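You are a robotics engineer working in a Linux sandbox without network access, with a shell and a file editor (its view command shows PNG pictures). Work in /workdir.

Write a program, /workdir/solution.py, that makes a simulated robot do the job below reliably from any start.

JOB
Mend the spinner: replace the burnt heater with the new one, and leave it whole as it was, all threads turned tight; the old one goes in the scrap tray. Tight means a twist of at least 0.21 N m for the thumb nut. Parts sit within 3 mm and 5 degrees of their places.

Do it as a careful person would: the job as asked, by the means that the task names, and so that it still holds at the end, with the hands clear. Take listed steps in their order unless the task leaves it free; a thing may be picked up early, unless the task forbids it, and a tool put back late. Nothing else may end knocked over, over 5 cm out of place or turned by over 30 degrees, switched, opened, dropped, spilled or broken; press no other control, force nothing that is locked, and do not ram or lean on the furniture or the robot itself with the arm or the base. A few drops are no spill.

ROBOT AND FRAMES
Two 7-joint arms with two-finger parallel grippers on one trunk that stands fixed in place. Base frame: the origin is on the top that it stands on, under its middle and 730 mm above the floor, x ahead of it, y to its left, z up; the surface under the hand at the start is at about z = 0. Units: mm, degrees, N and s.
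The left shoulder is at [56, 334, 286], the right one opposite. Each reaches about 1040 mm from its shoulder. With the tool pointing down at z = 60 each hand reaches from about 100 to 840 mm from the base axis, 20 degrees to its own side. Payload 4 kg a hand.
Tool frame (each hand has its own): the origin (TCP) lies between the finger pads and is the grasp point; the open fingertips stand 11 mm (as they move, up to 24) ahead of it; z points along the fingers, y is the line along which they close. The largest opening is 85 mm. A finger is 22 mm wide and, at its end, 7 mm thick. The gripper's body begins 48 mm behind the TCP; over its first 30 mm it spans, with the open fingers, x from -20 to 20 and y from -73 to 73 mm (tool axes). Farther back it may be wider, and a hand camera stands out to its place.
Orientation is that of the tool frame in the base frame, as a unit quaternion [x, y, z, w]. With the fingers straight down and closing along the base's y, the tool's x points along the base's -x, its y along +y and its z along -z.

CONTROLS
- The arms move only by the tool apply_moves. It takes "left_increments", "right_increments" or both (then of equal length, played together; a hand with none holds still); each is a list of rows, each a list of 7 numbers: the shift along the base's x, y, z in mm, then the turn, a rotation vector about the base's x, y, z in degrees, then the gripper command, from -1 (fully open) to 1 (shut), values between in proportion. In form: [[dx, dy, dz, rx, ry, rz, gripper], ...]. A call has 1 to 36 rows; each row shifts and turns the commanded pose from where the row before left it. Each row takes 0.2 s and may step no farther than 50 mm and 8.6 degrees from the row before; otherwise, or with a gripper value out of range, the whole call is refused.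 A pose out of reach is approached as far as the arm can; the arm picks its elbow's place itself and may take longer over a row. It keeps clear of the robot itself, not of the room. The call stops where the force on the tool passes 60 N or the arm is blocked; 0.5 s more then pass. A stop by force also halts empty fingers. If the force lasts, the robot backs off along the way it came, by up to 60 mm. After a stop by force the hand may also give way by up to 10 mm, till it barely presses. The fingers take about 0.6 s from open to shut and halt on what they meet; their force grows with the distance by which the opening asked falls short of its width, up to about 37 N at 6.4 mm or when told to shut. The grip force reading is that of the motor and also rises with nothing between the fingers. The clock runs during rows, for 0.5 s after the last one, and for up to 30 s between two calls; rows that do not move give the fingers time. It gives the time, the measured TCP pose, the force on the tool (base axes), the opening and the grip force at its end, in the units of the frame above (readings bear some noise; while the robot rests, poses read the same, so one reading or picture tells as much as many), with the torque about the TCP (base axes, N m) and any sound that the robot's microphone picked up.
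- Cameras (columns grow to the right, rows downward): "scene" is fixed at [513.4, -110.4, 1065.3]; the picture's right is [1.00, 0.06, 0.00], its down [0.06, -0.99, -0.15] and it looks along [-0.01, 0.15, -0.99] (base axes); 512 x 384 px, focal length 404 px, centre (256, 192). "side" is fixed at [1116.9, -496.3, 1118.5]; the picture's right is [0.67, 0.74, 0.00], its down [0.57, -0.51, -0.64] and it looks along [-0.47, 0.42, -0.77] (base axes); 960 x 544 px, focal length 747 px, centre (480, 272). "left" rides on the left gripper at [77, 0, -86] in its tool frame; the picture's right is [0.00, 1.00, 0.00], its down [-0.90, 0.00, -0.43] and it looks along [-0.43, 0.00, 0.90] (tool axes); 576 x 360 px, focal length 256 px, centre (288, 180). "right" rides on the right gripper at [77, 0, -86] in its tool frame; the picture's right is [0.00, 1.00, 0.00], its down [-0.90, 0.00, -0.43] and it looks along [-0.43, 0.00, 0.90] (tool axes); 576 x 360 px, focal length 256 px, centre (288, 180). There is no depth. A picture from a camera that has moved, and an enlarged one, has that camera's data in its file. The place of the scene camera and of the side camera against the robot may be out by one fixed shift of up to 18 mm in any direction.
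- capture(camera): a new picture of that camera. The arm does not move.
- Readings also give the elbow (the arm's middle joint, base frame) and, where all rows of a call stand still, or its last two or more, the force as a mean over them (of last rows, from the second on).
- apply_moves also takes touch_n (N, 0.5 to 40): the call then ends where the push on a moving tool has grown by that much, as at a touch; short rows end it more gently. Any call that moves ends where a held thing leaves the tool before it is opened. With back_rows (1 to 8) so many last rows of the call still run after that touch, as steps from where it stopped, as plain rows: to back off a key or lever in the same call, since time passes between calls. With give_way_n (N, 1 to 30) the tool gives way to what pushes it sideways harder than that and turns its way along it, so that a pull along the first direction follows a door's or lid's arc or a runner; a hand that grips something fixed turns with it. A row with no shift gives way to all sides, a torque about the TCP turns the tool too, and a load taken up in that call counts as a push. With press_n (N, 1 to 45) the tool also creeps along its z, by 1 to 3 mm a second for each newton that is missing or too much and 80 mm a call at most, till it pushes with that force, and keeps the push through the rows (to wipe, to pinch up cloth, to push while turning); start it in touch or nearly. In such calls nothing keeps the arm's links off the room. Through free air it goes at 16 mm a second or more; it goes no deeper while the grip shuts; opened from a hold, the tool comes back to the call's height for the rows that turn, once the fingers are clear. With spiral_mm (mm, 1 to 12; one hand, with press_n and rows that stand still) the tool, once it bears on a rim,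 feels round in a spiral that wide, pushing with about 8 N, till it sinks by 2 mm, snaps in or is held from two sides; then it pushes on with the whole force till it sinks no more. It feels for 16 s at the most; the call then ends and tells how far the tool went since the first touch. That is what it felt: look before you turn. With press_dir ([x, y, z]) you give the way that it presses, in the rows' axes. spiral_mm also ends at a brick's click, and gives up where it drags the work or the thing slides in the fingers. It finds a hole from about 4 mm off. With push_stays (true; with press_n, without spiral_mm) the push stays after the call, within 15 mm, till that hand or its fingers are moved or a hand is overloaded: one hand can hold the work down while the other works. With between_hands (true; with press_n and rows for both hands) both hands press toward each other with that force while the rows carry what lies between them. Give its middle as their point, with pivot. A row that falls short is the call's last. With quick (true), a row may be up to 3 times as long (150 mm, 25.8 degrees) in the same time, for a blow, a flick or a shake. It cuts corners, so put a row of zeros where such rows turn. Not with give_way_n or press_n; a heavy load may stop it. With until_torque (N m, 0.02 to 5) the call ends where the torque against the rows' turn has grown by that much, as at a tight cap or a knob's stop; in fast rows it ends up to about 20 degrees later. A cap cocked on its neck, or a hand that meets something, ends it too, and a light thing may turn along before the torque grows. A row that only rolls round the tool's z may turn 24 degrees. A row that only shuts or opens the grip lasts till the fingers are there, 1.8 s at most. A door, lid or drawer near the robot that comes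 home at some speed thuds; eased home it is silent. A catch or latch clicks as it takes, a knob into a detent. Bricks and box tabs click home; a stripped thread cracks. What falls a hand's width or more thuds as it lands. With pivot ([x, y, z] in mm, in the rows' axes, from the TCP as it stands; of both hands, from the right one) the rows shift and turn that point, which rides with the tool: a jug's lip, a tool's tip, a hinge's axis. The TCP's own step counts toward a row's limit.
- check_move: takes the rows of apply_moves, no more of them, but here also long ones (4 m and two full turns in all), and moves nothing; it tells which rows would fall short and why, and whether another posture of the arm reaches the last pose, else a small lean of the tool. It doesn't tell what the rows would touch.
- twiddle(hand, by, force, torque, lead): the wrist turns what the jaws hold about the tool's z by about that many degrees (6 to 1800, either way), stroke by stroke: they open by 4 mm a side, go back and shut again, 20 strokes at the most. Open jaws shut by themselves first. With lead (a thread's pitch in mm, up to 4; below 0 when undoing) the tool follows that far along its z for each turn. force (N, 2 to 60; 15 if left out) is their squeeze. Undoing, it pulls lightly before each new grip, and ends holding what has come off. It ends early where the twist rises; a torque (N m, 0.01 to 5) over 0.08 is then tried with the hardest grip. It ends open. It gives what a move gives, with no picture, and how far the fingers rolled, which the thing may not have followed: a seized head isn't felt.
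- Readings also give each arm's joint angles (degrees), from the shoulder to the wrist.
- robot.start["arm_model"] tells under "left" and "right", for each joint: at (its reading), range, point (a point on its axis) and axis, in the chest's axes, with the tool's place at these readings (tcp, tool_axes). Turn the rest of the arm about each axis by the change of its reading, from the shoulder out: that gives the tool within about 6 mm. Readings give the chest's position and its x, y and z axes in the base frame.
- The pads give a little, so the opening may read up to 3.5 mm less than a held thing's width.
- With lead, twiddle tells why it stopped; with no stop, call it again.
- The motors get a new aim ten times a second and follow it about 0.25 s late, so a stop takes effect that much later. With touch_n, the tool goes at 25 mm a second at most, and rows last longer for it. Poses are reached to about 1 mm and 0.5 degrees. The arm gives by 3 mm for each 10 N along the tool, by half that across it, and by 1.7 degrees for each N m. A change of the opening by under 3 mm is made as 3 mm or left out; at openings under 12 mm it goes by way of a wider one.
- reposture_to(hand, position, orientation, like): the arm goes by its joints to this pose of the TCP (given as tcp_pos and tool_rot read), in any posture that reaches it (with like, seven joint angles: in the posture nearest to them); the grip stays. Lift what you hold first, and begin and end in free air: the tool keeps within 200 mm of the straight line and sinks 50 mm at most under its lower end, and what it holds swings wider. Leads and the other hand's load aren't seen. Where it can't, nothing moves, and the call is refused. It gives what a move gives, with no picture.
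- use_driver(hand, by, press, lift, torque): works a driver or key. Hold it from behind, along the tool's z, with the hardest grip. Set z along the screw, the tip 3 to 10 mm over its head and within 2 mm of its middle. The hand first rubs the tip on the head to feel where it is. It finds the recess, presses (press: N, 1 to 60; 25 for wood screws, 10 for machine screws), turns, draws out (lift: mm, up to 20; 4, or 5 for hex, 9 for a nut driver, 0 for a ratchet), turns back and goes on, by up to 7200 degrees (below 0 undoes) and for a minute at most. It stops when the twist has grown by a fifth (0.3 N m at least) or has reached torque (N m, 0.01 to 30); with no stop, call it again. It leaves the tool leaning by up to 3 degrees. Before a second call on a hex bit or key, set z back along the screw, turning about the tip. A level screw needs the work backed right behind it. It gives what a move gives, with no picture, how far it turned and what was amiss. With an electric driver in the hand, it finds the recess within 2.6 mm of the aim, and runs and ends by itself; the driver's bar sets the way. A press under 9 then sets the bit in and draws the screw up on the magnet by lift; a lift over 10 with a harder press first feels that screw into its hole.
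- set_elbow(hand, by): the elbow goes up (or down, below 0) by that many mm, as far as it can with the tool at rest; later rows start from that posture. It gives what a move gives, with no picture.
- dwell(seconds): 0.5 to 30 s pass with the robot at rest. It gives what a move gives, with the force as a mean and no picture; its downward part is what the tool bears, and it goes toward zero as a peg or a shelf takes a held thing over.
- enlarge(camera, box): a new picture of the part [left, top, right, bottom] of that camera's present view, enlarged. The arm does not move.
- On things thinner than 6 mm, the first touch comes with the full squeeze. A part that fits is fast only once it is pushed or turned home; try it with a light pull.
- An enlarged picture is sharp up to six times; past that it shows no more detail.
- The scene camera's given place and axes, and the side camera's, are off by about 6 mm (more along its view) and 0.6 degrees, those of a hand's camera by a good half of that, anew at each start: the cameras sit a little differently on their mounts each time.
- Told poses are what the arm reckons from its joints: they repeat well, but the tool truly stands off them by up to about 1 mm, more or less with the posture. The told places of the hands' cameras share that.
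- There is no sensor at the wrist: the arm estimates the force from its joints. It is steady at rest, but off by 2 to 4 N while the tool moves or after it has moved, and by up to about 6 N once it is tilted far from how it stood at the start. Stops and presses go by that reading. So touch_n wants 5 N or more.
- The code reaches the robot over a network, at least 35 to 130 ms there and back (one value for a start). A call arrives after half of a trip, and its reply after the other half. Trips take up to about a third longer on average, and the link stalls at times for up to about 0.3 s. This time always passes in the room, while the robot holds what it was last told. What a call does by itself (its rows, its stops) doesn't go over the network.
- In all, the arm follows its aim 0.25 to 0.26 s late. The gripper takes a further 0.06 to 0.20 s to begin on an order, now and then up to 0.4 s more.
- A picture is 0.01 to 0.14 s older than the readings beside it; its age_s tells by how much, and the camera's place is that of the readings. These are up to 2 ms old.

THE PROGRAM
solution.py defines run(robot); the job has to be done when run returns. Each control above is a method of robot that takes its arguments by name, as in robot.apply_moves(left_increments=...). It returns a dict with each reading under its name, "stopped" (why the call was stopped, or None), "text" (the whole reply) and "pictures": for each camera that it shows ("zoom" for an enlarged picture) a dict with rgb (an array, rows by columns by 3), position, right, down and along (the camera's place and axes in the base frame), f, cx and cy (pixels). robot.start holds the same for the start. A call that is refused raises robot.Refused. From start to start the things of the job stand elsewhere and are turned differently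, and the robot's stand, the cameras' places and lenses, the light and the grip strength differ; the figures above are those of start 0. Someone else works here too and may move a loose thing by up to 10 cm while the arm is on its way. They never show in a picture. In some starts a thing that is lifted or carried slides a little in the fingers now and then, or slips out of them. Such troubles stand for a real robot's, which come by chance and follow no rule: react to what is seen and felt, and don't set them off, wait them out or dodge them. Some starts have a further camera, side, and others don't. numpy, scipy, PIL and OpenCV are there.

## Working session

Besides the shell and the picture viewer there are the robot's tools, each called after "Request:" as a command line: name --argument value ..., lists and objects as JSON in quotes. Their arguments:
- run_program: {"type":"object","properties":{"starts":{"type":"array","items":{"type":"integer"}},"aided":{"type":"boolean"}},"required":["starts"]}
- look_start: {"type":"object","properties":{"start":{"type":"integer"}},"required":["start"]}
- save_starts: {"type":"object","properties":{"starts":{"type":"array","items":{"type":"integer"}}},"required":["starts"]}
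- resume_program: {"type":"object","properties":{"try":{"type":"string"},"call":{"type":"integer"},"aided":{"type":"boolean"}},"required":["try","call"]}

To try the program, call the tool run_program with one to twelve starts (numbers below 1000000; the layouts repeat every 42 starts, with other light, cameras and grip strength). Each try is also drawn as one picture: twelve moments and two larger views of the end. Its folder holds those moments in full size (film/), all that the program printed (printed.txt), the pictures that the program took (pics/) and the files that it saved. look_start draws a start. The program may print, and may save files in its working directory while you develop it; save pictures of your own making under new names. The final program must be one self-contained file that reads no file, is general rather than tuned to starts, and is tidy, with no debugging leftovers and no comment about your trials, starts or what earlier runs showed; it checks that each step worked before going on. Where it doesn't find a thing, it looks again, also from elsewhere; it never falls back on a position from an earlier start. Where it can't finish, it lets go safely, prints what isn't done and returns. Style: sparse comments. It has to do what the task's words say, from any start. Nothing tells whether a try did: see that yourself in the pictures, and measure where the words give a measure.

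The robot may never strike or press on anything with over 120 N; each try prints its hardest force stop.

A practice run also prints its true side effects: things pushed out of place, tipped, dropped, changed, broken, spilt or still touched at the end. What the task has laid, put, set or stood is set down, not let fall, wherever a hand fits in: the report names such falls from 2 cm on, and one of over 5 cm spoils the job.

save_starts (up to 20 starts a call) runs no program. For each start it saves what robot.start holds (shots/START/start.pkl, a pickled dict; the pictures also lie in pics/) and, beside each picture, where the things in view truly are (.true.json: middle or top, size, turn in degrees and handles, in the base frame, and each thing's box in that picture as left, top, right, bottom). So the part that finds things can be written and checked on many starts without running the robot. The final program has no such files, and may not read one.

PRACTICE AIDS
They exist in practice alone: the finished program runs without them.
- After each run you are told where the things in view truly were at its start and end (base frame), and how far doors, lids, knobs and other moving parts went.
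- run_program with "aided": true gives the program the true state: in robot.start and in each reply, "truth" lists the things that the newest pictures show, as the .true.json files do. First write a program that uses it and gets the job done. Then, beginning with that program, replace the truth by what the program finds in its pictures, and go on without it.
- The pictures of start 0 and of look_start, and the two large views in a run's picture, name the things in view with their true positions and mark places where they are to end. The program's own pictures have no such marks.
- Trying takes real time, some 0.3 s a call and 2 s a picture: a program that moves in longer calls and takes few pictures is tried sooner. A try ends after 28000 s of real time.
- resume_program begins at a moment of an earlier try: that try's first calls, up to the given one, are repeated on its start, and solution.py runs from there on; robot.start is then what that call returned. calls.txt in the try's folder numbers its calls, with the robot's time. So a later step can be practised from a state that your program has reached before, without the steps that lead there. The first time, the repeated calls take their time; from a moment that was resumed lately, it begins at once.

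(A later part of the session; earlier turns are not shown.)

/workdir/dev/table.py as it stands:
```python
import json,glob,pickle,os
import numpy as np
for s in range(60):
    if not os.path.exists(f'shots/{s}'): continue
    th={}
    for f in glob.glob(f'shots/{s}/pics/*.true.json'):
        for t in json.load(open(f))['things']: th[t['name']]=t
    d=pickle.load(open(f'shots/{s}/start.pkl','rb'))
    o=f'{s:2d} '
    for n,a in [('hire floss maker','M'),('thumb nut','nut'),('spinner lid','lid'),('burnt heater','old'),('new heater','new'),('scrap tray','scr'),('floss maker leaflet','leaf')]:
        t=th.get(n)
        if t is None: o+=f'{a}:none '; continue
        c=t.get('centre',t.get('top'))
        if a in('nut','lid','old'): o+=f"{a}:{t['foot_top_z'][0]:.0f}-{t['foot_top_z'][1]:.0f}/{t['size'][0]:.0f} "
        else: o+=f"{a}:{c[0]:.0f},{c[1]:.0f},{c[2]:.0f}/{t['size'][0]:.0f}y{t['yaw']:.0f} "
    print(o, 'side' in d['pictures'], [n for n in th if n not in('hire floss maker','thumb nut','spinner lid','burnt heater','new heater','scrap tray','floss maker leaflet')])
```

```bash
cd /workdir; grep -il -E "crack|sound|click" runs/013*/log.txt runs/012*/printed.txt; grep -h -o -E "'[a-zA-Z][^']{20,130}'" runs/013*/log.txt runs/012*/printed.txt | sed 's/[0-9.]\+/N/g' | sort | uniq -c | sort -rn | head -20; sed -n 1,75p runs/012_start38/printed.txt | cut -c1-250; python3 dev/table.py | head -50
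```

```text
      3 'stopped in row N (right hand): the torque grew by the amount asked; the commanded pose is now the measured one'
      3 'right hand out of reach, approached as far as the arm can: row N (row N: joint N at its end (N is at the shoulder); short by N '
      2 'the right tool went since the first touch: [-N, -N, -N]'
      2 'stopped in row N (right hand): it sank and bears again, or is held from two sides; the commanded pose is now the measured one'
      1 'left hand out of reach, approached as far as the arm can: row N (row N: joint N at its end (N is at the shoulder); short by N m'
t 0.8 [453.1 -76.6 420.    0.    0.    0. ] at [453.2, -76.5, 419.6] F [-2.5, -2.3, -0.5] Mz -0.21 w 85.1 [45.7, 41.4, -0.4, 24.6, 0.3, 114.0, 134.1] []
t 6.3 [330. 450. 420.   0.   0.   0.] at [330.4, 449.8, 420.7] F [-0.4, -0.7, -1.1] Mz -0.2 w 85.1 [76.8, -26.0, 64.8, 89.5, 23.9, 101.2, 170.6] []
t 7.3 [ 450.7  -472.    420.      0.11   -0.11    0.11] at [451.1, -471.9, 419.8] F [-0.2, 0.3, -0.7] Mz -0.19 w 85.1 [17.3, 18.3, 56.3, 70.6, -15.2, 98.6, -144.7] []
   TRUTH hire floss maker [ 197. -155.   58.] 0 -39.0
t: 15.4
left_tcp_pos: [330.4, 449.8, 420.7]
left_tool_rot: [0.0, 1.0, 0.0, 0.0]
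left_contact_force: [-0.5, -0.8, -1.1]
left_moment: [0.09, -0.1, -0.19]
left_gripper_width: 85.1
left_grasp_force: 0.1
left_joint angles: [76.8, -26.0, 64.8, 89.5, 23.9, 101.2, 170.6]
left_elbow: [28.0, 507.1, 667.0]
right_tcp_pos: [196.9, -154.6, 399.9]
right_tool_rot: [0.899, 0.438, 0.0, 0.0]
right_contact_force: [1.8, 0.4, -0.4]
right_moment: [-0.19, 0.31, 0.01]
right_gripper_width: 85.1
right_grasp_force: 0.1
right_joint angles: [48.9, -12.5, -2.0, 100.2, -0.4, 92.4, 1.1]
right_elbow: [3.8, -403.0, 696.9]
chest position: [0.1, -0.1, 285.6]
chest axes: [[1.0, 0.0, 0.0], [0.0, 1.0, 0.0], [0.0, 0.0, 1.0]]
t 16.1 [ 197.   -155.    400.   -128.06    0.      0.  ] at [197.7, -155.8, 399.8] F [2.1, 1.0, -0.8] Mz 0.01 w 85.1 [48.8, -12.6, -1.9, 100.2, -0.4, 92.4, 1.3] []
   TRUTH hire floss maker [ 197. -155.   58.] 0 -39.0
t 17.4 [ 197.   -155.    290.   -128.06    0.      0.  ] at [197.1, -155.5, 289.7] F [-0.4, 0.3, 1.1] Mz -0.14 w 85.1 [47.8, -10.3, -3.1, 118.9, -0.5, 71.5, 1.4] []
t 18.2 [ 197.   -155.    290.   -128.06    0.      0.  ] at [196.9, -155.7, 290.0] F [-0.2, 0.3, 1.3] Mz -0.14 w 85.1 [47.8, -10.4, -3.0, 118.9, -0.6, 71.5, 1.4] []
t 21.9 [ 197.   -155.    200.     -8.06    0.      0.  ] at [197.4, -155.7, 199.5] F [-0.5, 0.3, 1.3] Mz -0.07 w 85.1 [57.9, -3.2, 6.2, 132.0, 0.5, 51.3, 119.8] []
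t 22.6 [ 197.   -155.    200.     -8.06    0.      0.  ] at [197.2, -155.2, 199.9] F [0.3, 1.1, 1.5] Mz -0.07 w 85.1 [58.0, -3.3, 6.1, 131.9, 0.5, 51.4, 119.7] []
t 26.3 [ 197.   -155.    165.   -128.06    0.      0.  ] at [197.5, -155.0, 165.6] F [1.8, 0.4, 1.5] Mz -0.14 w 85.1 [53.0, 1.3, 1.7, 136.0, -0.2, 42.7, 0.7] []
t 27.1 [ 197.   -155.    165.   -128.06    0.      0.  ] at [197.4, -155.0, 165.5] F [1.8, 0.4, 1.5] Mz -0.15 w 85.1 [53.0, 1.3, 1.7, 136.1, -0.2, 42.7, 0.8] []
t 30.9 [ 197.   -155.    165.   -248.06    0.      0.  ] at [197.5, -155.4, 165.1] F [-0.1, 1.1, -0.3] Mz -0.08 w 85.1 [53.1, 1.3, 1.8, 136.2, -0.1, 42.5, -119.3] []
t 31.7 [ 197.   -155.    165.   -248.06    0.      0.  ] at [197.3, -155.3, 165.3] F [0.0, 1.2, -0.4] Mz -0.06 w 85.1 [53.1, 1.2, 1.7, 136.2, -0.1, 42.5, -119.3] []
   TRUTH hire floss maker [ 197. -155.   58.] 0 -39.0
t 32.6 [ 197.   -155.    165.   -248.06    0.      0.  ] at [197.3, -155.4, 165.2] F [0.0, 1.2, -0.4] Mz -0.06 w 85.1 [53.1, 1.2, 1.7, 136.2, -0.1, 42.5, -119.3] []
t 33.7 [ 197.   -155.    165.   -248.06    0.      0.  ] at [197.3, -155.4, 165.2] F [0.0, 1.2, -0.4] Mz -0.06 w 41.6 [53.1, 1.2, 1.7, 136.3, -0.1, 42.5, -119.3] []
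t 34.5 [ 197.   -155.    131.   -248.06    0.      0.  ] at [196.4, -156.0, 131.3] F [0.1, 1.0, 2.0] Mz -0.04 w 41.6 [52.9, 6.7, 1.5, 140.1, -0.4, 33.4, -119.0] []
t 35.6 [ 197.   -155.    131.   -248.06    0.      0.  ] at [197.2, -155.4, 131.6] F [2.0, 1.7, 0.0] Mz 0.0 w 28.2 [52.9, 6.7, 1.5, 140.0, -0.4, 33.3, -118.9] []
t 40.2 [ 197.   -155.    131.67   -8.06    0.      0.  ] at [196.7, -155.0, 132.3] F [-1.6, 3.3, 2.9] Mz -0.07 w 27.2 [3.1, 13.1, -55.6, 138.6, 18.9, 35.3, 98.8] []
t 41.6 [ 197.   -155.    131.67   -8.06    0.      0.  ] at [196.7, -155.0, 132.2] F [0.9, 0.7, -1.1] Mz -0.04 w 41.9 [3.1, 13.2, -55.6, 138.6, 19.0, 35.4, 98.9] []
t 46.2 [ 197.   -155.    131.67 -248.06    0.      0.  ] at [197.0, -155.6, 131.8] F [0.1, -0.3, 1.1] Mz -0.28 w 41.9 [43.7, 7.0, -8.8, 139.7, 2.2, 33.3, -122.4] []
t 47.9 [ 197.   -155.    131.67 -248.06    0.      0.  ] at [197.2, -155.5, 131.8] F [1.2, 0.2, 1.3] Mz -0.28 w 27.2 [43.6, 7.0, -8.8, 139.7, 2.2, 33.3, -122.4] []
t 52.4 [ 197.   -155.    132.33   -8.06    0.      0.  ] at [196.7, -154.9, 132.2] F [0.2, 2.4, 1.8] Mz -0.24 w 27.2 [-2.0, 15.7, -62.6, 138.4, 23.4, 36.7, 93.3] []
t 53.8 [ 197.   -155.    132.33   -8.06    0.      0.  ] at [196.6, -155.0, 132.2] F [1.1, 0.6, -2.0] Mz -0.23 w 41.9 [-2.0, 15.7, -62.7, 138.4, 23.5, 36.7, 93.3] []
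t 58.4 [ 197.   -155.    132.33 -248.06    0.      0.  ] at [197.1, -155.7, 131.1] F [0.6, 1.1, -0.5] Mz 0.04 w 41.9 [41.0, 7.2, -11.6, 139.8, 2.8, 33.2, -123.1] []
t 59.5 [ 197.   -155.    132.33 -248.06    0.      0.  ] at [197.4, -155.5, 131.2] F [1.4, 1.7, 0.1] Mz 0.0 w 27.2 [41.0, 7.2, -11.7, 139.7, 2.8, 33.2, -123.1] []
t 64.1 [ 197.   -155.    133.     -8.06    0.      0.  ] at [196.6, -155.0, 131.9] F [-1.1, 2.6, -0.5] Mz -0.18 w 27.2 [-0.4, 14.9, -60.7, 138.5, 22.4, 36.2, 94.4] []
t 65.1 [ 197.   -155.    133.     -8.06    0.      0.  ] at [197.5, -155.0, 131.5] F [0.6, -0.5, -0.8] Mz -0.14 w 41.9 [-0.3, 15.1, -60.5, 138.4, 22.6, 36.2, 94.2] []
t 69.8 [ 197.   -155.    133.   -248.06    0.      0.  ] at [196.7, -155.8, 131.6] F [0.5, 1.3, -0.2] Mz -0.22 w 41.9 [41.4, 7.0, -10.9, 139.8, 2.3, 33.2, -122.1] []
t 70.9 [ 197.   -155.    133.   -248.06    0.      0.  ] at [197.0, -155.7, 131.7] F [2.2, 1.7, 0.2] Mz -0.19 w 27.2 [41.4, 7.0, -10.9, 139.8, 2.3, 33.2, -122.3] []
t 75.5 [ 197.   -155.    133.67   -8.06    0.      0.  ] at [196.4, -155.0, 132.0] F [0.7, 2.7, 3.1] Mz -0.02 w 27.2 [-0.8, 14.4, -60.5, 138.8, 21.7, 35.6, 95.3] []
t 77.1 [ 197.   -155.    133.67   -8.06    0.      0.  ] at [196.4, -155.0, 132.0] F [0.4, 1.8, -0.2] Mz 0.0 w 41.9 [-0.8, 14.4, -60.6, 138.8, 21.8, 35.7, 95.3] []
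t 81.7 [ 197.   -155.    133.67 -248.06    0.      0.  ] at [197.2, -155.5, 131.5] F [1.4, 0.1, -0.2] Mz -0.22 w 41.9 [41.6, 7.0, -10.8, 139.8, 2.3, 33.0, -122.3] []
t 83.1 [ 197.   -155.    133.67 -248.06    0.      0.  ] at [197.0, -155.6, 131.6] F [1.4, 0.3, 0.3] Mz -0.24 w 27.2 [41.5, 7.0, -10.8, 139.8, 2.3, 33.1, -122.2] []
t 87.7 [ 197.   -155.    134.33   -8.06    0.      0.  ] at [196.8, -154.9, 132.2] F [-1.1, 2.9, 3.3] Mz -0.23 w 27.2 [0.8, 14.2, -59.1, 138.6, 21.4, 35.9, 95.3] []
t 89.1 [ 197.   -155.    134.33   -8.06    0.      0.  ] at [196.7, -155.0, 132.2] F [0.4, 1.5, -0.6] Mz -0.22 w 41.9 [0.8, 14.2, -59.1, 138.6, 21.5, 35.9, 95.4] []
t 93.7 [ 197.   -155.    134.33 -248.06    0.      0.  ] at [196.9, -155.8, 131.7] F [1.5, 0.4, -0.6] Mz -0.07 w 41.9 [41.7, 7.0, -10.5, 139.8, 2.1, 33.3, -122.2] []
t 95.1 [ 197.   -155.    134.33 -248.06    0.      0.  ] at [197.4, -155.5, 131.9] F [4.1, 0.5, -0.6] Mz -0.14 w 27.2 [41.7, 7.0, -10.5, 139.7, 2.1, 33.3, -122.2] []
t 99.7 [ 197.   -155.    135.     -8.06    0.      0.  ] at [196.8, -155.0, 132.5] F [0.7, 1.3, 3.1] Mz -0.15 w 27.2 [0.8, 13.9, -58.6, 138.6, 20.7, 35.6, 96.5] []
t 101.1 [ 197.   -155.    135.     -8.06    0.      0.  ] at [196.7, -155.0, 132.4] F [2.0, -1.0, -0.6] Mz -0.13 w 41.9 [0.7, 13.9, -58.7, 138.7, 20.7, 35.6, 96.6] []
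t 105.8 [ 197.   -155.    135.   -248.06    0.      0.  ] at [196.5, -155.3, 131.1] F [1.8, 2.0, 0.4] Mz -0.25 w 41.9 [42.4, 7.0, -10.2, 139.8, 2.4, 33.1, -122.7] []
t 106.9 [ 197.   -155.    135.   -248.06    0.      0.  ] at [197.0, -155.0, 131.4] F [2.9, 3.4, -0.5] Mz -0.25 w 27.2 [42.4, 7.1, -10.2, 139.8, 2.4, 33.1, -122.6] []
t 111.5 [ 197.   -155.    135.67   -8.06    0.      0.  ] at [197.0, -154.8, 132.1] F [0.0, 2.4, -0.5] Mz -0.05 w 27.2 [2.0, 13.9, -57.6, 138.4, 20.7, 35.9, 96.3] []
t 112.6 [ 197.   -155.    135.67   -8.06    0.      0.  ] at [197.0, -154.7, 132.1] F [0.2, 2.5, -0.8] Mz -0.03 w 41.9 [2.0, 14.0, -57.6, 138.5, 20.7, 35.9, 96.3] []
t 117.2 [ 197.   -155.    135.67 -248.06    0.      0.  ] at [197.4, -155.3, 131.7] F [0.6, 1.8, 1.0] Mz -0.21 w 41.9 [42.7, 7.1, -9.6, 139.7, 2.2, 33.3, -122.3] []
t 118.9 [ 197.   -155.    135.67 -248.06    0.      0.  ] at [197.5, -155.8, 131.8] F [-0.3, 1.2, 1.3] Mz -0.18 w 27.2 [42.7, 7.1, -9.6, 139.7, 2.1, 33.4, -122.2] []
t 123.4 [ 197.   -155.    136.33   -8.06    0.      0.  ] at [196.6, -155.1, 132.2] F [0.8, 2.5, 4.1] Mz -0.09 w 27.2 [-3.6, 16.5, -64.8, 138.5, 25.0, 36.9, 91.5] []
t 124.8 [ 196.6  -155.1   132.2    -7.91    0.24    0.21] at [196.6, -155.1, 132.2] F [1.4, 0.0, 0.6] Mz -0.06 w 41.9 [-3.6, 16.5, -64.9, 138.5, 25.1, 37.0, 91.5] []
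t 129.6 [ 196.6  -155.1   132.2  -248.06    0.24    0.21] at [196.8, -155.5, 131.4] F [-0.2, 1.3, -0.5] Mz -0.29 w 41.9 [39.3, 6.9, -12.9, 140.1, 2.2, 32.7, -122.4] []
t 131.2 [ 196.6  -155.1   132.2  -248.06    0.24    0.21] at [197.1, -155.3, 131.5] F [0.2, 0.6, -0.2] Mz -0.26 w 27.2 [39.2, 6.9, -12.9, 140.0, 2.2, 32.7, -122.2] []
t 135.8 [ 197.   -155.    137.     -8.06    0.24    0.21] at [197.0, -155.2, 132.2] F [2.2, 3.8, -10.4] Mz -0.06 w 27.2 [-3.0, 16.4, -64.6, 138.4, 25.2, 37.0, 90.9] []
t 137.9 [ 197.   -155.    142.     -7.91   -0.01   -0.11] at [196.6, -156.4, 139.7] F [1.2, 1.5, -30.1] Mz -0.08 w 26.9 [-6.6, 15.0, -67.3, 137.8, 22.6, 38.5, 93.7] []
   TRUTH thumb nut [ 196. -157.  128.] 0 -53.0
t 139.6 [ 197.   -155.    155.     -7.91   -0.01   -0.11] at [198.2, -154.6, 158.2] F [-0.8, 1.1, -25.8] Mz -0.1 w 26.9 [-14.0, 12.0, -73.2, 135.4, 17.3, 42.4, 99.9] []
t 144.1 [ 197.   -155.    155.   -128.06   -0.01   -0.11] at [197.4, -154.6, 158.5] F [1.9, 1.0, -26.7] Mz -0.34 w 26.9 [4.6, 5.6, -49.3, 135.6, 6.2, 41.0, -6.9] []
 0 M:465,-24,58/256y31 nut:105-122/28 lid:79-105/58 old:58-84/56 new:146,101,17/56y-12 scr:789,78,4/136y11 leaf:672,292,133/420y6  True ['favour jar lid', 'favour jar', 'kraft party bag']
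 1 M:443,4,58/256y-22 nut:105-122/28 lid:79-105/58 old:58-84/56 new:168,55,17/56y9 scr:767,19,4/136y7 leaf:750,298,133/420y4  True ['favour jar lid', 'favour jar', 'kraft party bag', 'spares tray']
 2 M:414,-24,58/256y10 nut:105-122/28 lid:79-105/58 old:58-84/56 new:157,97,17/56y-13 scr:762,26,4/136y-22 leaf:725,290,133/420y2  True ['favour jar lid', 'favour jar', 'kraft party bag', 'spares tray']
 3 M:449,-44,58/256y27 nut:105-122/28 lid:79-105/58 old:58-84/56 new:165,99,17/56y-25 scr:765,68,4/136y15 leaf:none  True ['favour jar lid', 'kraft party bag', 'favour jar', 'spares tray']
 4 M:267,-136,58/256y-81 nut:105-122/28 lid:79-105/58 old:58-84/56 new:312,228,17/56y-104 scr:340,-461,11/150y-93 leaf:543,-354,133/420y-89  True ['favour jar lid', 'favour jar', 'kraft party bag']
 5 M:263,-206,58/256y-52 nut:105-122/28 lid:79-105/58 old:58-84/56 new:156,116,17/56y-26 scr:614,-377,11/150y-80 leaf:713,-123,133/420y-46  True ['favour jar lid', 'favour jar', 'kraft party bag']
 6 M:474,19,58/256y-24 nut:105-122/28 lid:79-105/58 old:58-84/56 new:188,100,17/56y-22 scr:788,93,4/136y-3 leaf:none  True ['favour jar lid', 'kraft party bag', 'favour jar', 'spares tray']
 7 M:336,-159,58/256y-64 nut:105-122/28 lid:79-105/58 old:58-84/56 new:149,118,17/56y-60 scr:623,-368,11/150y-10 leaf:739,-167,133/420y-45  True ['favour jar lid', 'favour jar', 'kraft party bag']
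 8 M:438,7,58/256y14 nut:105-122/28 lid:79-105/58 old:58-84/56 new:148,159,17/56y0 scr:828,30,4/136y4 leaf:685,302,133/420y3  True ['favour jar lid', 'favour jar', 'kraft party bag', 'spares tray']
 9 M:481,-47,58/256y24 nut:105-122/28 lid:79-105/58 old:58-84/56 new:160,141,17/56y-23 scr:755,41,4/136y12 leaf:667,289,133/420y-1  True ['favour jar lid', 'favour jar', 'kraft party bag', 'spares tray']
10 M:315,-216,58/256y-71 nut:105-122/28 lid:79-105/58 old:58-84/56 new:125,100,17/56y-35 scr:588,-335,11/150y-28 leaf:679,-138,133/420y-46  True ['favour jar lid', 'favour jar', 'kraft party bag']
11 M:273,-193,58/256y-25 nut:105-122/28 lid:79-105/58 old:58-84/56 new:139,73,17/56y-66 scr:584,-328,11/150y-35 leaf:700,-117,133/420y-46  True ['favour jar lid', 'favour jar', 'kraft party bag']
12 M:372,-43,58/256y-5 nut:105-122/28 lid:79-105/58 old:58-84/56 new:93,164,17/56y19 scr:743,58,4/136y25 leaf:none  True ['favour jar lid', 'favour jar', 'kraft party bag', 'spares tray']
13 M:441,-58,58/256y16 nut:105-122/28 lid:79-105/58 old:58-84/56 new:156,41,17/56y-19 scr:708,58,11/150y-12 leaf:671,289,133/420y-4  True ['favour jar lid', 'favour jar', 'kraft party bag', 'spares tray']
14 M:506,-19,58/256y19 nut:105-122/28 lid:79-105/58 old:58-84/56 new:165,59,17/56y1 scr:775,84,4/136y7 leaf:721,298,133/420y-2  True ['favour jar lid', 'favour jar', 'kraft party bag']
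15 M:380,-24,58/256y13 nut:105-122/28 lid:79-105/58 old:58-84/56 new:120,139,17/56y-16 scr:721,50,11/150y28 leaf:652,296,133/420y-3  True ['favour jar lid', 'favour jar', 'kraft party bag', 'spares tray']
16 M:281,-159,58/256y-33 nut:105-122/28 lid:79-105/58 old:58-84/56 new:151,130,17/56y-45 scr:566,-324,4/136y-46 leaf:none  True ['favour jar lid', 'favour jar', 'kraft party bag']
17 M:460,-42,58/256y1 nut:105-122/28 lid:79-105/58 old:58-84/56 new:162,147,17/56y-11 scr:743,52,11/150y2 leaf:739,309,133/420y1  True ['favour jar lid', 'favour jar', 'kraft party bag']
18 M:302,-127,58/256y-89 nut:105-122/28 lid:79-105/58 old:58-84/56 new:287,234,17/56y-112 scr:349,-394,11/150y-98 leaf:547,-442,133/420y-91  True ['favour jar lid', 'kraft party bag', 'favour jar', 'spares tray']
19 M:435,13,58/256y-30 nut:105-122/28 lid:79-105/58 old:58-84/56 new:154,65,17/56y-7 scr:769,29,4/136y-23 leaf:none  True ['favour jar lid', 'kraft party bag', 'favour jar', 'spares tray']
20 M:428,-80,58/256y19 nut:105-122/28 lid:79-105/58 old:58-84/56 new:160,98,17/56y12 scr:754,27,4/136y25 leaf:none  True ['favour jar lid', 'kraft party bag', 'favour jar', 'spares tray']
21 M:493,-70,58/256y5 nut:105-122/28 lid:79-105/58 old:58-84/56 new:134,138,17/56y15 scr:814,58,4/136y-22 leaf:none  True ['favour jar lid', 'favour jar', 'kraft party bag']
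22 M:253,-128,58/256y-101 nut:105-122/28 lid:79-105/58 old:58-84/56 new:311,242,17/56y-86 scr:270,-409,11/150y-106 leaf:543,-396,133/420y-86  True ['favour jar lid', 'kraft party bag', 'favour jar']
23 M:481,11,58/256y-24 nut:105-122/28 lid:79-105/58 old:58-84/56 new:157,78,17/56y-21 scr:794,44,4/136y-14 leaf:none  True ['favour jar lid', 'favour jar', 'kraft party bag']
24 M:434,-21,58/256y24 nut:105-122/28 lid:79-105/58 old:58-84/56 new:164,49,17/56y8 scr:734,59,4/136y-20 leaf:none  True ['favour jar lid', 'kraft party bag', 'favour jar', 'spares tray']
25 M:470,-19,58/256y-21 nut:105-122/28 lid:79-105/58 old:58-84/56 new:170,34,17/56y12 scr:799,74,4/136y8 leaf:724,284,133/420y3  True ['favour jar lid', 'favour jar', 'kraft party bag']
26 M:473,-15,58/256y-21 nut:105-122/28 lid:79-105/58 old:58-84/56 new:201,135,17/56y18 scr:742,29,4/136y-12 leaf:705,298,133/420y-2  True ['favour jar lid', 'favour jar', 'kraft party bag', 'spares tray']
27 M:270,-187,58/256y-47 nut:105-122/28 lid:79-105/58 old:58-84/56 new:162,118,17/56y-78 scr:523,-409,11/150y-18 leaf:742,-242,133/420y-47  True ['favour jar lid', 'favour jar', 'kraft party bag']
28 M:485,-26,58/256y33 nut:105-122/28 lid:79-105/58 old:58-84/56 new:132,146,17/56y-20 scr:798,51,4/136y-30 leaf:664,297,133/420y1  True ['favour jar lid', 'favour jar', 'kraft party bag']
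29 M:394,-244,58/256y-46 nut:105-122/28 lid:79-105/58 old:58-84/56 new:178,-22,17/56y-36 scr:604,-380,4/136y-53 leaf:688,-183,133/420y-44  True ['favour jar lid', 'favour jar', 'kraft party bag']
30 M:491,-32,58/256y-32 nut:105-122/28 lid:79-105/58 old:58-84/56 new:199,25,17/56y33 scr:764,86,4/136y-2 leaf:none  True ['favour jar lid', 'kraft party bag', 'favour jar', 'spares tray']
31 M:442,-13,58/256y-33 nut:105-122/28 lid:79-105/58 old:58-84/56 new:164,169,17/56y2 scr:829,40,4/136y-5 leaf:none  True ['favour jar lid', 'kraft party bag', 'favour jar', 'spares tray']
32 M:315,-187,58/256y-15 nut:105-122/28 lid:79-105/58 old:58-84/56 new:132,114,17/56y-22 scr:574,-327,11/150y-33 leaf:714,-165,133/420y-48  True ['favour jar lid', 'favour jar', 'kraft party bag']
33 M:305,-223,58/256y-67 nut:105-122/28 lid:79-105/58 old:58-84/56 new:128,102,17/56y-72 scr:603,-427,11/150y-81 leaf:none  True ['favour jar lid', 'favour jar', 'kraft party bag']
34 M:306,-224,58/256y-29 nut:105-122/28 lid:79-105/58 old:58-84/56 new:270,108,17/56y-43 scr:557,-388,11/150y-44 leaf:704,-152,133/420y-44  True ['favour jar lid', 'favour jar', 'kraft party bag', 'spares tray']
35 M:510,10,58/256y-9 nut:105-122/28 lid:79-105/58 old:58-84/56 new:172,19,17/56y27 scr:758,51,4/136y1 leaf:none  True ['favour jar lid', 'kraft party bag', 'favour jar', 'spares tray']
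36 M:329,-245,58/256y-68 nut:105-122/28 lid:79-105/58 old:58-84/56 new:156,60,17/56y-52 scr:601,-412,4/136y-58 leaf:732,-218,133/420y-43  True ['favour jar lid', 'favour jar', 'kraft party bag']
37 M:474,16,58/256y15 nut:105-122/28 lid:79-105/58 old:58-84/56 new:148,18,17/56y-4 scr:811,109,4/136y16 leaf:none  True ['favour jar lid', 'favour jar', 'kraft party bag', 'spares tray']
38 M:197,-155,58/256y-39 nut:105-122/28 lid:79-105/58 old:58-84/56 new:90,134,17/56y-16 scr:522,-353,11/150y-54 leaf:660,-165,133/420y-44  True ['favour jar lid', 'favour jar']
39 M:455,4,58/256y13 nut:105-122/28 lid:79-105/58 old:58-84/56 new:131,130,17/56y1 scr:753,22,4/136y3 leaf:686,289,133/420y3  True ['favour jar lid', 'favour jar', 'kraft party bag', 'spares tray']
40 M:422,20,58/256y11 nut:105-122/28 lid:79-105/58 old:58-84/56 new:129,144,17/56y-6 scr:775,47,4/136y-35 leaf:742,298,133/420y-2  True ['favour jar lid', 'favour jar', 'kraft party bag']
41 M:314,-200,58/256y-76 nut:105-122/28 lid:79-105/58 old:58-84/56 new:154,91,17/56y-75 scr:613,-401,4/136y-49 leaf:none  True ['favour jar lid', 'favour jar', 'kraft party bag']
42 M:465,-24,58/256y31 nut:105-122/28 lid:79-105/58 old:58-84/56 new:146,101,17/56y-12 scr:789,78,4/136y11 leaf:672,292,133/420y6  True ['favour jar lid', 'favour jar', 'kraft party bag', 'spares tray']
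43 M:443,5,58/256y-22 nut:105-122/28 lid:79-105/58 old:58-84/56 new:168,55,17/56y9 scr:767,20,4/136y7 leaf:750,298,133/420y4  True ['favour jar lid', 'favour jar', 'kraft party bag', 'spares tray']
44 M:414,-24,58/256y10 nut:105-122/28 lid:79-105/58 old:58-84/56 new:157,97,17/56y-13 scr:762,26,4/136y-22 leaf:725,290,133/420y2  True ['favour jar lid', 'favour jar', 'kraft party bag', 'spares tray']
45 M:449,-44,58/256y27 nut:105-122/28 lid:79-105/58 old:58-84/56 new:165,99,17/56y-25 scr:765,68,4/136y15 leaf:none  True ['favour jar lid', 'kraft party bag', 'favour jar', 'spares tray']
46 M:267,-136,58/256y-81 nut:105-122/28 lid:79-105/58 old:58-84/56 new:312,228,17/56y-104 scr:340,-461,11/150y-93 leaf:543,-354,133/420y-89  True ['favour jar lid', 'favour jar', 'kraft party bag']
47 M:263,-206,58/256y-52 nut:105-122/28 lid:79-105/58 old:58-84/56 new:156,116,17/56y-26 scr:614,-377,4/136y-80 leaf:713,-123,133/420y-46  True ['favour jar lid', 'favour jar', 'kraft party bag']
48 M:474,19,58/256y-24 nut:105-122/28 lid:79-105/58 old:58-84/56 new:188,100,17/56y-22 scr:788,93,4/136y-3 leaf:none  True ['favour jar lid', 'kraft party bag', 'favour jar', 'spares tray']
49 M:336,-159,58/256y-64 nut:105-122/28 lid:79-105/58 old:58-84/56 new:149,118,17/56y-60 scr:623,-368,4/136y-10 leaf:none  True ['favour jar lid', 'favour jar', 'kraft party bag']
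```

```bash
cd /workdir; for r in 006 007 008 009; do echo == $r; grep -n twiddle runs/${r}_start0/solution.py | cut -c1-200; grep -i twiddle runs/${r}_start0/calls.txt | cut -c1-200; done; grep -v -E "^(left_|chest|right_elbow|right_joint)" runs/006_start0/printed.txt | cut -c1-300 | tail -50
```

```text
== 006
50:        r=b.note(robot.twiddle(hand=h,by=-720,lead=-1.0,force=30)); print(short(r,h),time.time()-t)
10 50.0 s twiddle
11 119.1 s twiddle
13 189.8 s twiddle
15 254.1 s twiddle
17 323.6 s twiddle
19 392.9 s twiddle
21 458.9 s twiddle
23 526.7 s twiddle
25 603.6 s twiddle
27 688.4 s twiddle
== 007
10 50.0 s twiddle
11 119.1 s twiddle
13 189.8 s twiddle
== 008
10 50.0 s twiddle
11 119.1 s twiddle
13 189.8 s twiddle
== 009
['t: 119.1', 'right_tcp_pos: [465.8, -23.7, 132.0]', 'right_tool_rot: [0.01, 1.0, -0.001, -0.008]', 'right_contact_force: [0.0, 1.6, -0.7]', 'right_mean force: [-0.02, 1.65, -0.8]', 'right_moment: [-0.18, -0.15, 0.0]', 'right_gripper_width: 41.2', 'right_grasp_force: 0.1', 'fingers rolled: -720.0', 
snap a0 (360, 576, 3) 575.8 288.0 67.5 0.7s
{'name': 'thumb nut', 'centre': [465.0, -24.0, 117.0], 'size': [28.0, 28.0, 17.0], 'yaw': 37.0, 'tilt': 0, 'foot_top_z': [108.0, 125.0]}
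['t: 189.8', 'right_tcp_pos: [464.9, -23.6, 133.9]', 'right_tool_rot: [0.01, 1.0, -0.003, -0.005]', 'right_contact_force: [-0.7, 2.2, 2.0]', 'right_mean force: [-0.8, 2.13, 2.04]', 'right_moment: [-0.34, -0.18, -0.03]', 'right_gripper_width: 41.2', 'right_grasp_force: 0.0', 'fingers rolled: -720.0',
snap a1 (360, 576, 3) 575.8 288.0 67.5 0.7s
{'name': 'thumb nut', 'centre': [465.0, -24.0, 119.0], 'size': [28.0, 28.0, 17.0], 'yaw': 43.0, 'tilt': 0, 'foot_top_z': [110.0, 127.0]}
['t: 254.1', 'right_tcp_pos: [464.2, -26.2, 135.3]', 'right_tool_rot: [-0.528, 0.849, -0.003, -0.006]', 'right_contact_force: [-0.6, 1.0, 0.5]', 'right_mean force: [-0.54, 1.05, 0.47]', 'right_moment: [-0.17, -0.07, -0.06]', 'right_gripper_width: 41.2', 'right_grasp_force: 0.0', 'fingers rolled: -60
snap a2 (360, 576, 3) 575.8 288.0 67.5 0.9s
{'name': 'thumb nut', 'centre': [465.0, -24.0, 120.0], 'size': [28.0, 28.0, 17.0], 'yaw': 106.0, 'tilt': 0, 'foot_top_z': [111.0, 128.0]}
['t: 323.6', 'right_tcp_pos: [465.4, -23.2, 135.0]', 'right_tool_rot: [0.872, 0.49, -0.006, 0.005]', 'right_contact_force: [-0.7, 3.8, 1.1]', 'right_mean force: [-0.72, 3.84, 1.02]', 'right_moment: [-0.67, -0.12, -0.08]', 'right_gripper_width: 41.2', 'right_grasp_force: 0.0', 'fingers rolled: -356.0
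snap a3 (360, 576, 3) 575.8 288.0 67.5 0.8s
{'name': 'thumb nut', 'centre': [465.0, -24.0, 120.0], 'size': [28.0, 28.0, 17.0], 'yaw': 106.0, 'tilt': 0, 'foot_top_z': [111.0, 128.0]}
['t: 392.9', 'right_tcp_pos: [466.1, -22.5, 138.3]', 'right_tool_rot: [-0.483, 0.876, -0.005, -0.01]', 'right_contact_force: [-0.8, 2.5, -0.2]', 'right_mean force: [-0.79, 2.32, -0.05]', 'right_moment: [-0.42, -0.28, -0.03]', 'right_gripper_width: 40.3', 'right_grasp_force: 0.1', 'fingers rolled: -7
snap a4 (360, 576, 3) 575.8 288.0 67.5 0.9s
{'name': 'thumb nut', 'centre': [465.0, -24.0, 120.0], 'size': [28.0, 28.0, 17.0], 'yaw': 106.0, 'tilt': 0, 'foot_top_z': [111.0, 128.0]}
['t: 458.9', 'right_tcp_pos: [466.0, -22.4, 139.9]', 'right_tool_rot: [0.856, 0.517, -0.01, 0.006]', 'right_contact_force: [-3.2, 2.3, 0.8]', 'right_mean force: [-3.12, 2.38, 0.74]', 'right_moment: [-0.26, -0.66, 0.01]', 'right_gripper_width: 41.2', 'right_grasp_force: 0.0', 'fingers rolled: -367.0'
snap a5 (360, 576, 3) 575.8 288.0 67.5 0.8s
{'name': 'thumb nut', 'centre': [465.0, -24.0, 120.0], 'size': [28.0, 28.0, 17.0], 'yaw': 106.0, 'tilt': 0, 'foot_top_z': [111.0, 128.0]}
['t: 526.7', 'right_tcp_pos: [466.6, -21.6, 143.2]', 'right_tool_rot: [-0.498, 0.867, -0.006, -0.012]', 'right_contact_force: [-0.3, 2.7, 0.7]', 'right_mean force: [-0.43, 2.59, 0.81]', 'right_moment: [-0.38, -0.21, -0.03]', 'right_gripper_width: 41.2', 'right_grasp_force: 0.1', 'fingers rolled: -72
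snap a6 (360, 576, 3) 575.8 288.0 67.5 0.9s
{'name': 'thumb nut', 'centre': [465.0, -24.0, 120.0], 'size': [28.0, 28.0, 17.0], 'yaw': 106.0, 'tilt': 0, 'foot_top_z': [111.0, 128.0]}
['t: 603.6', 'right_tcp_pos: [465.6, -22.9, 146.3]', 'right_tool_rot: [-0.487, 0.873, -0.008, -0.011]', 'right_contact_force: [-0.9, 2.3, -0.2]', 'right_mean force: [-0.96, 2.17, -0.26]', 'right_moment: [-0.26, -0.23, 0.08]', 'right_gripper_width: 41.2', 'right_grasp_force: 0.1', 'fingers rolled: -7
snap a7 (360, 576, 3) 575.8 288.0 67.5 0.8s
{'name': 'thumb nut', 'centre': [465.0, -24.0, 120.0], 'size': [28.0, 28.0, 17.0], 'yaw': 106.0, 'tilt': 0, 'foot_top_z': [111.0, 128.0]}
['t: 688.4', 'right_tcp_pos: [464.4, -23.2, 152.0]', 'right_tool_rot: [0.737, 0.676, -0.011, 0.008]', 'right_contact_force: [-0.3, 1.7, 0.7]', 'right_mean force: [-0.33, 1.62, 0.63]', 'right_moment: [-0.22, -0.14, -0.04]', 'right_gripper_width: 0.0', 'right_grasp_force: 28.2', 'fingers rolled: -604.
snap a8 (360, 576, 3) 575.8 288.0 67.5 0.8s
{'name': 'thumb nut', 'centre': [465.0, -24.0, 120.0], 'size': [28.0, 28.0, 17.0], 'yaw': 105.0, 'tilt': 0, 'foot_top_z': [111.0, 128.0]}
go 1.4s t 689.9 [464.9, -24.2, 182.0] [0.737, 0.676, -0.01, 0.007] F [-1.6, 3.6, -1.7] M [-0.53, -0.32, -0.01] w 22.0 0.1 [25.6, 35.6, -20.0, 83.0, 13.6, 65.0, 36.9] stopped None []
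snap b0 (360, 576, 3) 255.9 288.0 180.0 0.7s
snap b0z (360, 576, 3) 575.8 288.0 67.5 0.7s
{'name': 'thumb nut', 'centre': [465.0, -24.0, 120.0], 'size': [28.0, 28.0, 17.0], 'yaw': 105.0, 'tilt': 0, 'foot_top_z': [111.0, 128.0]}
```

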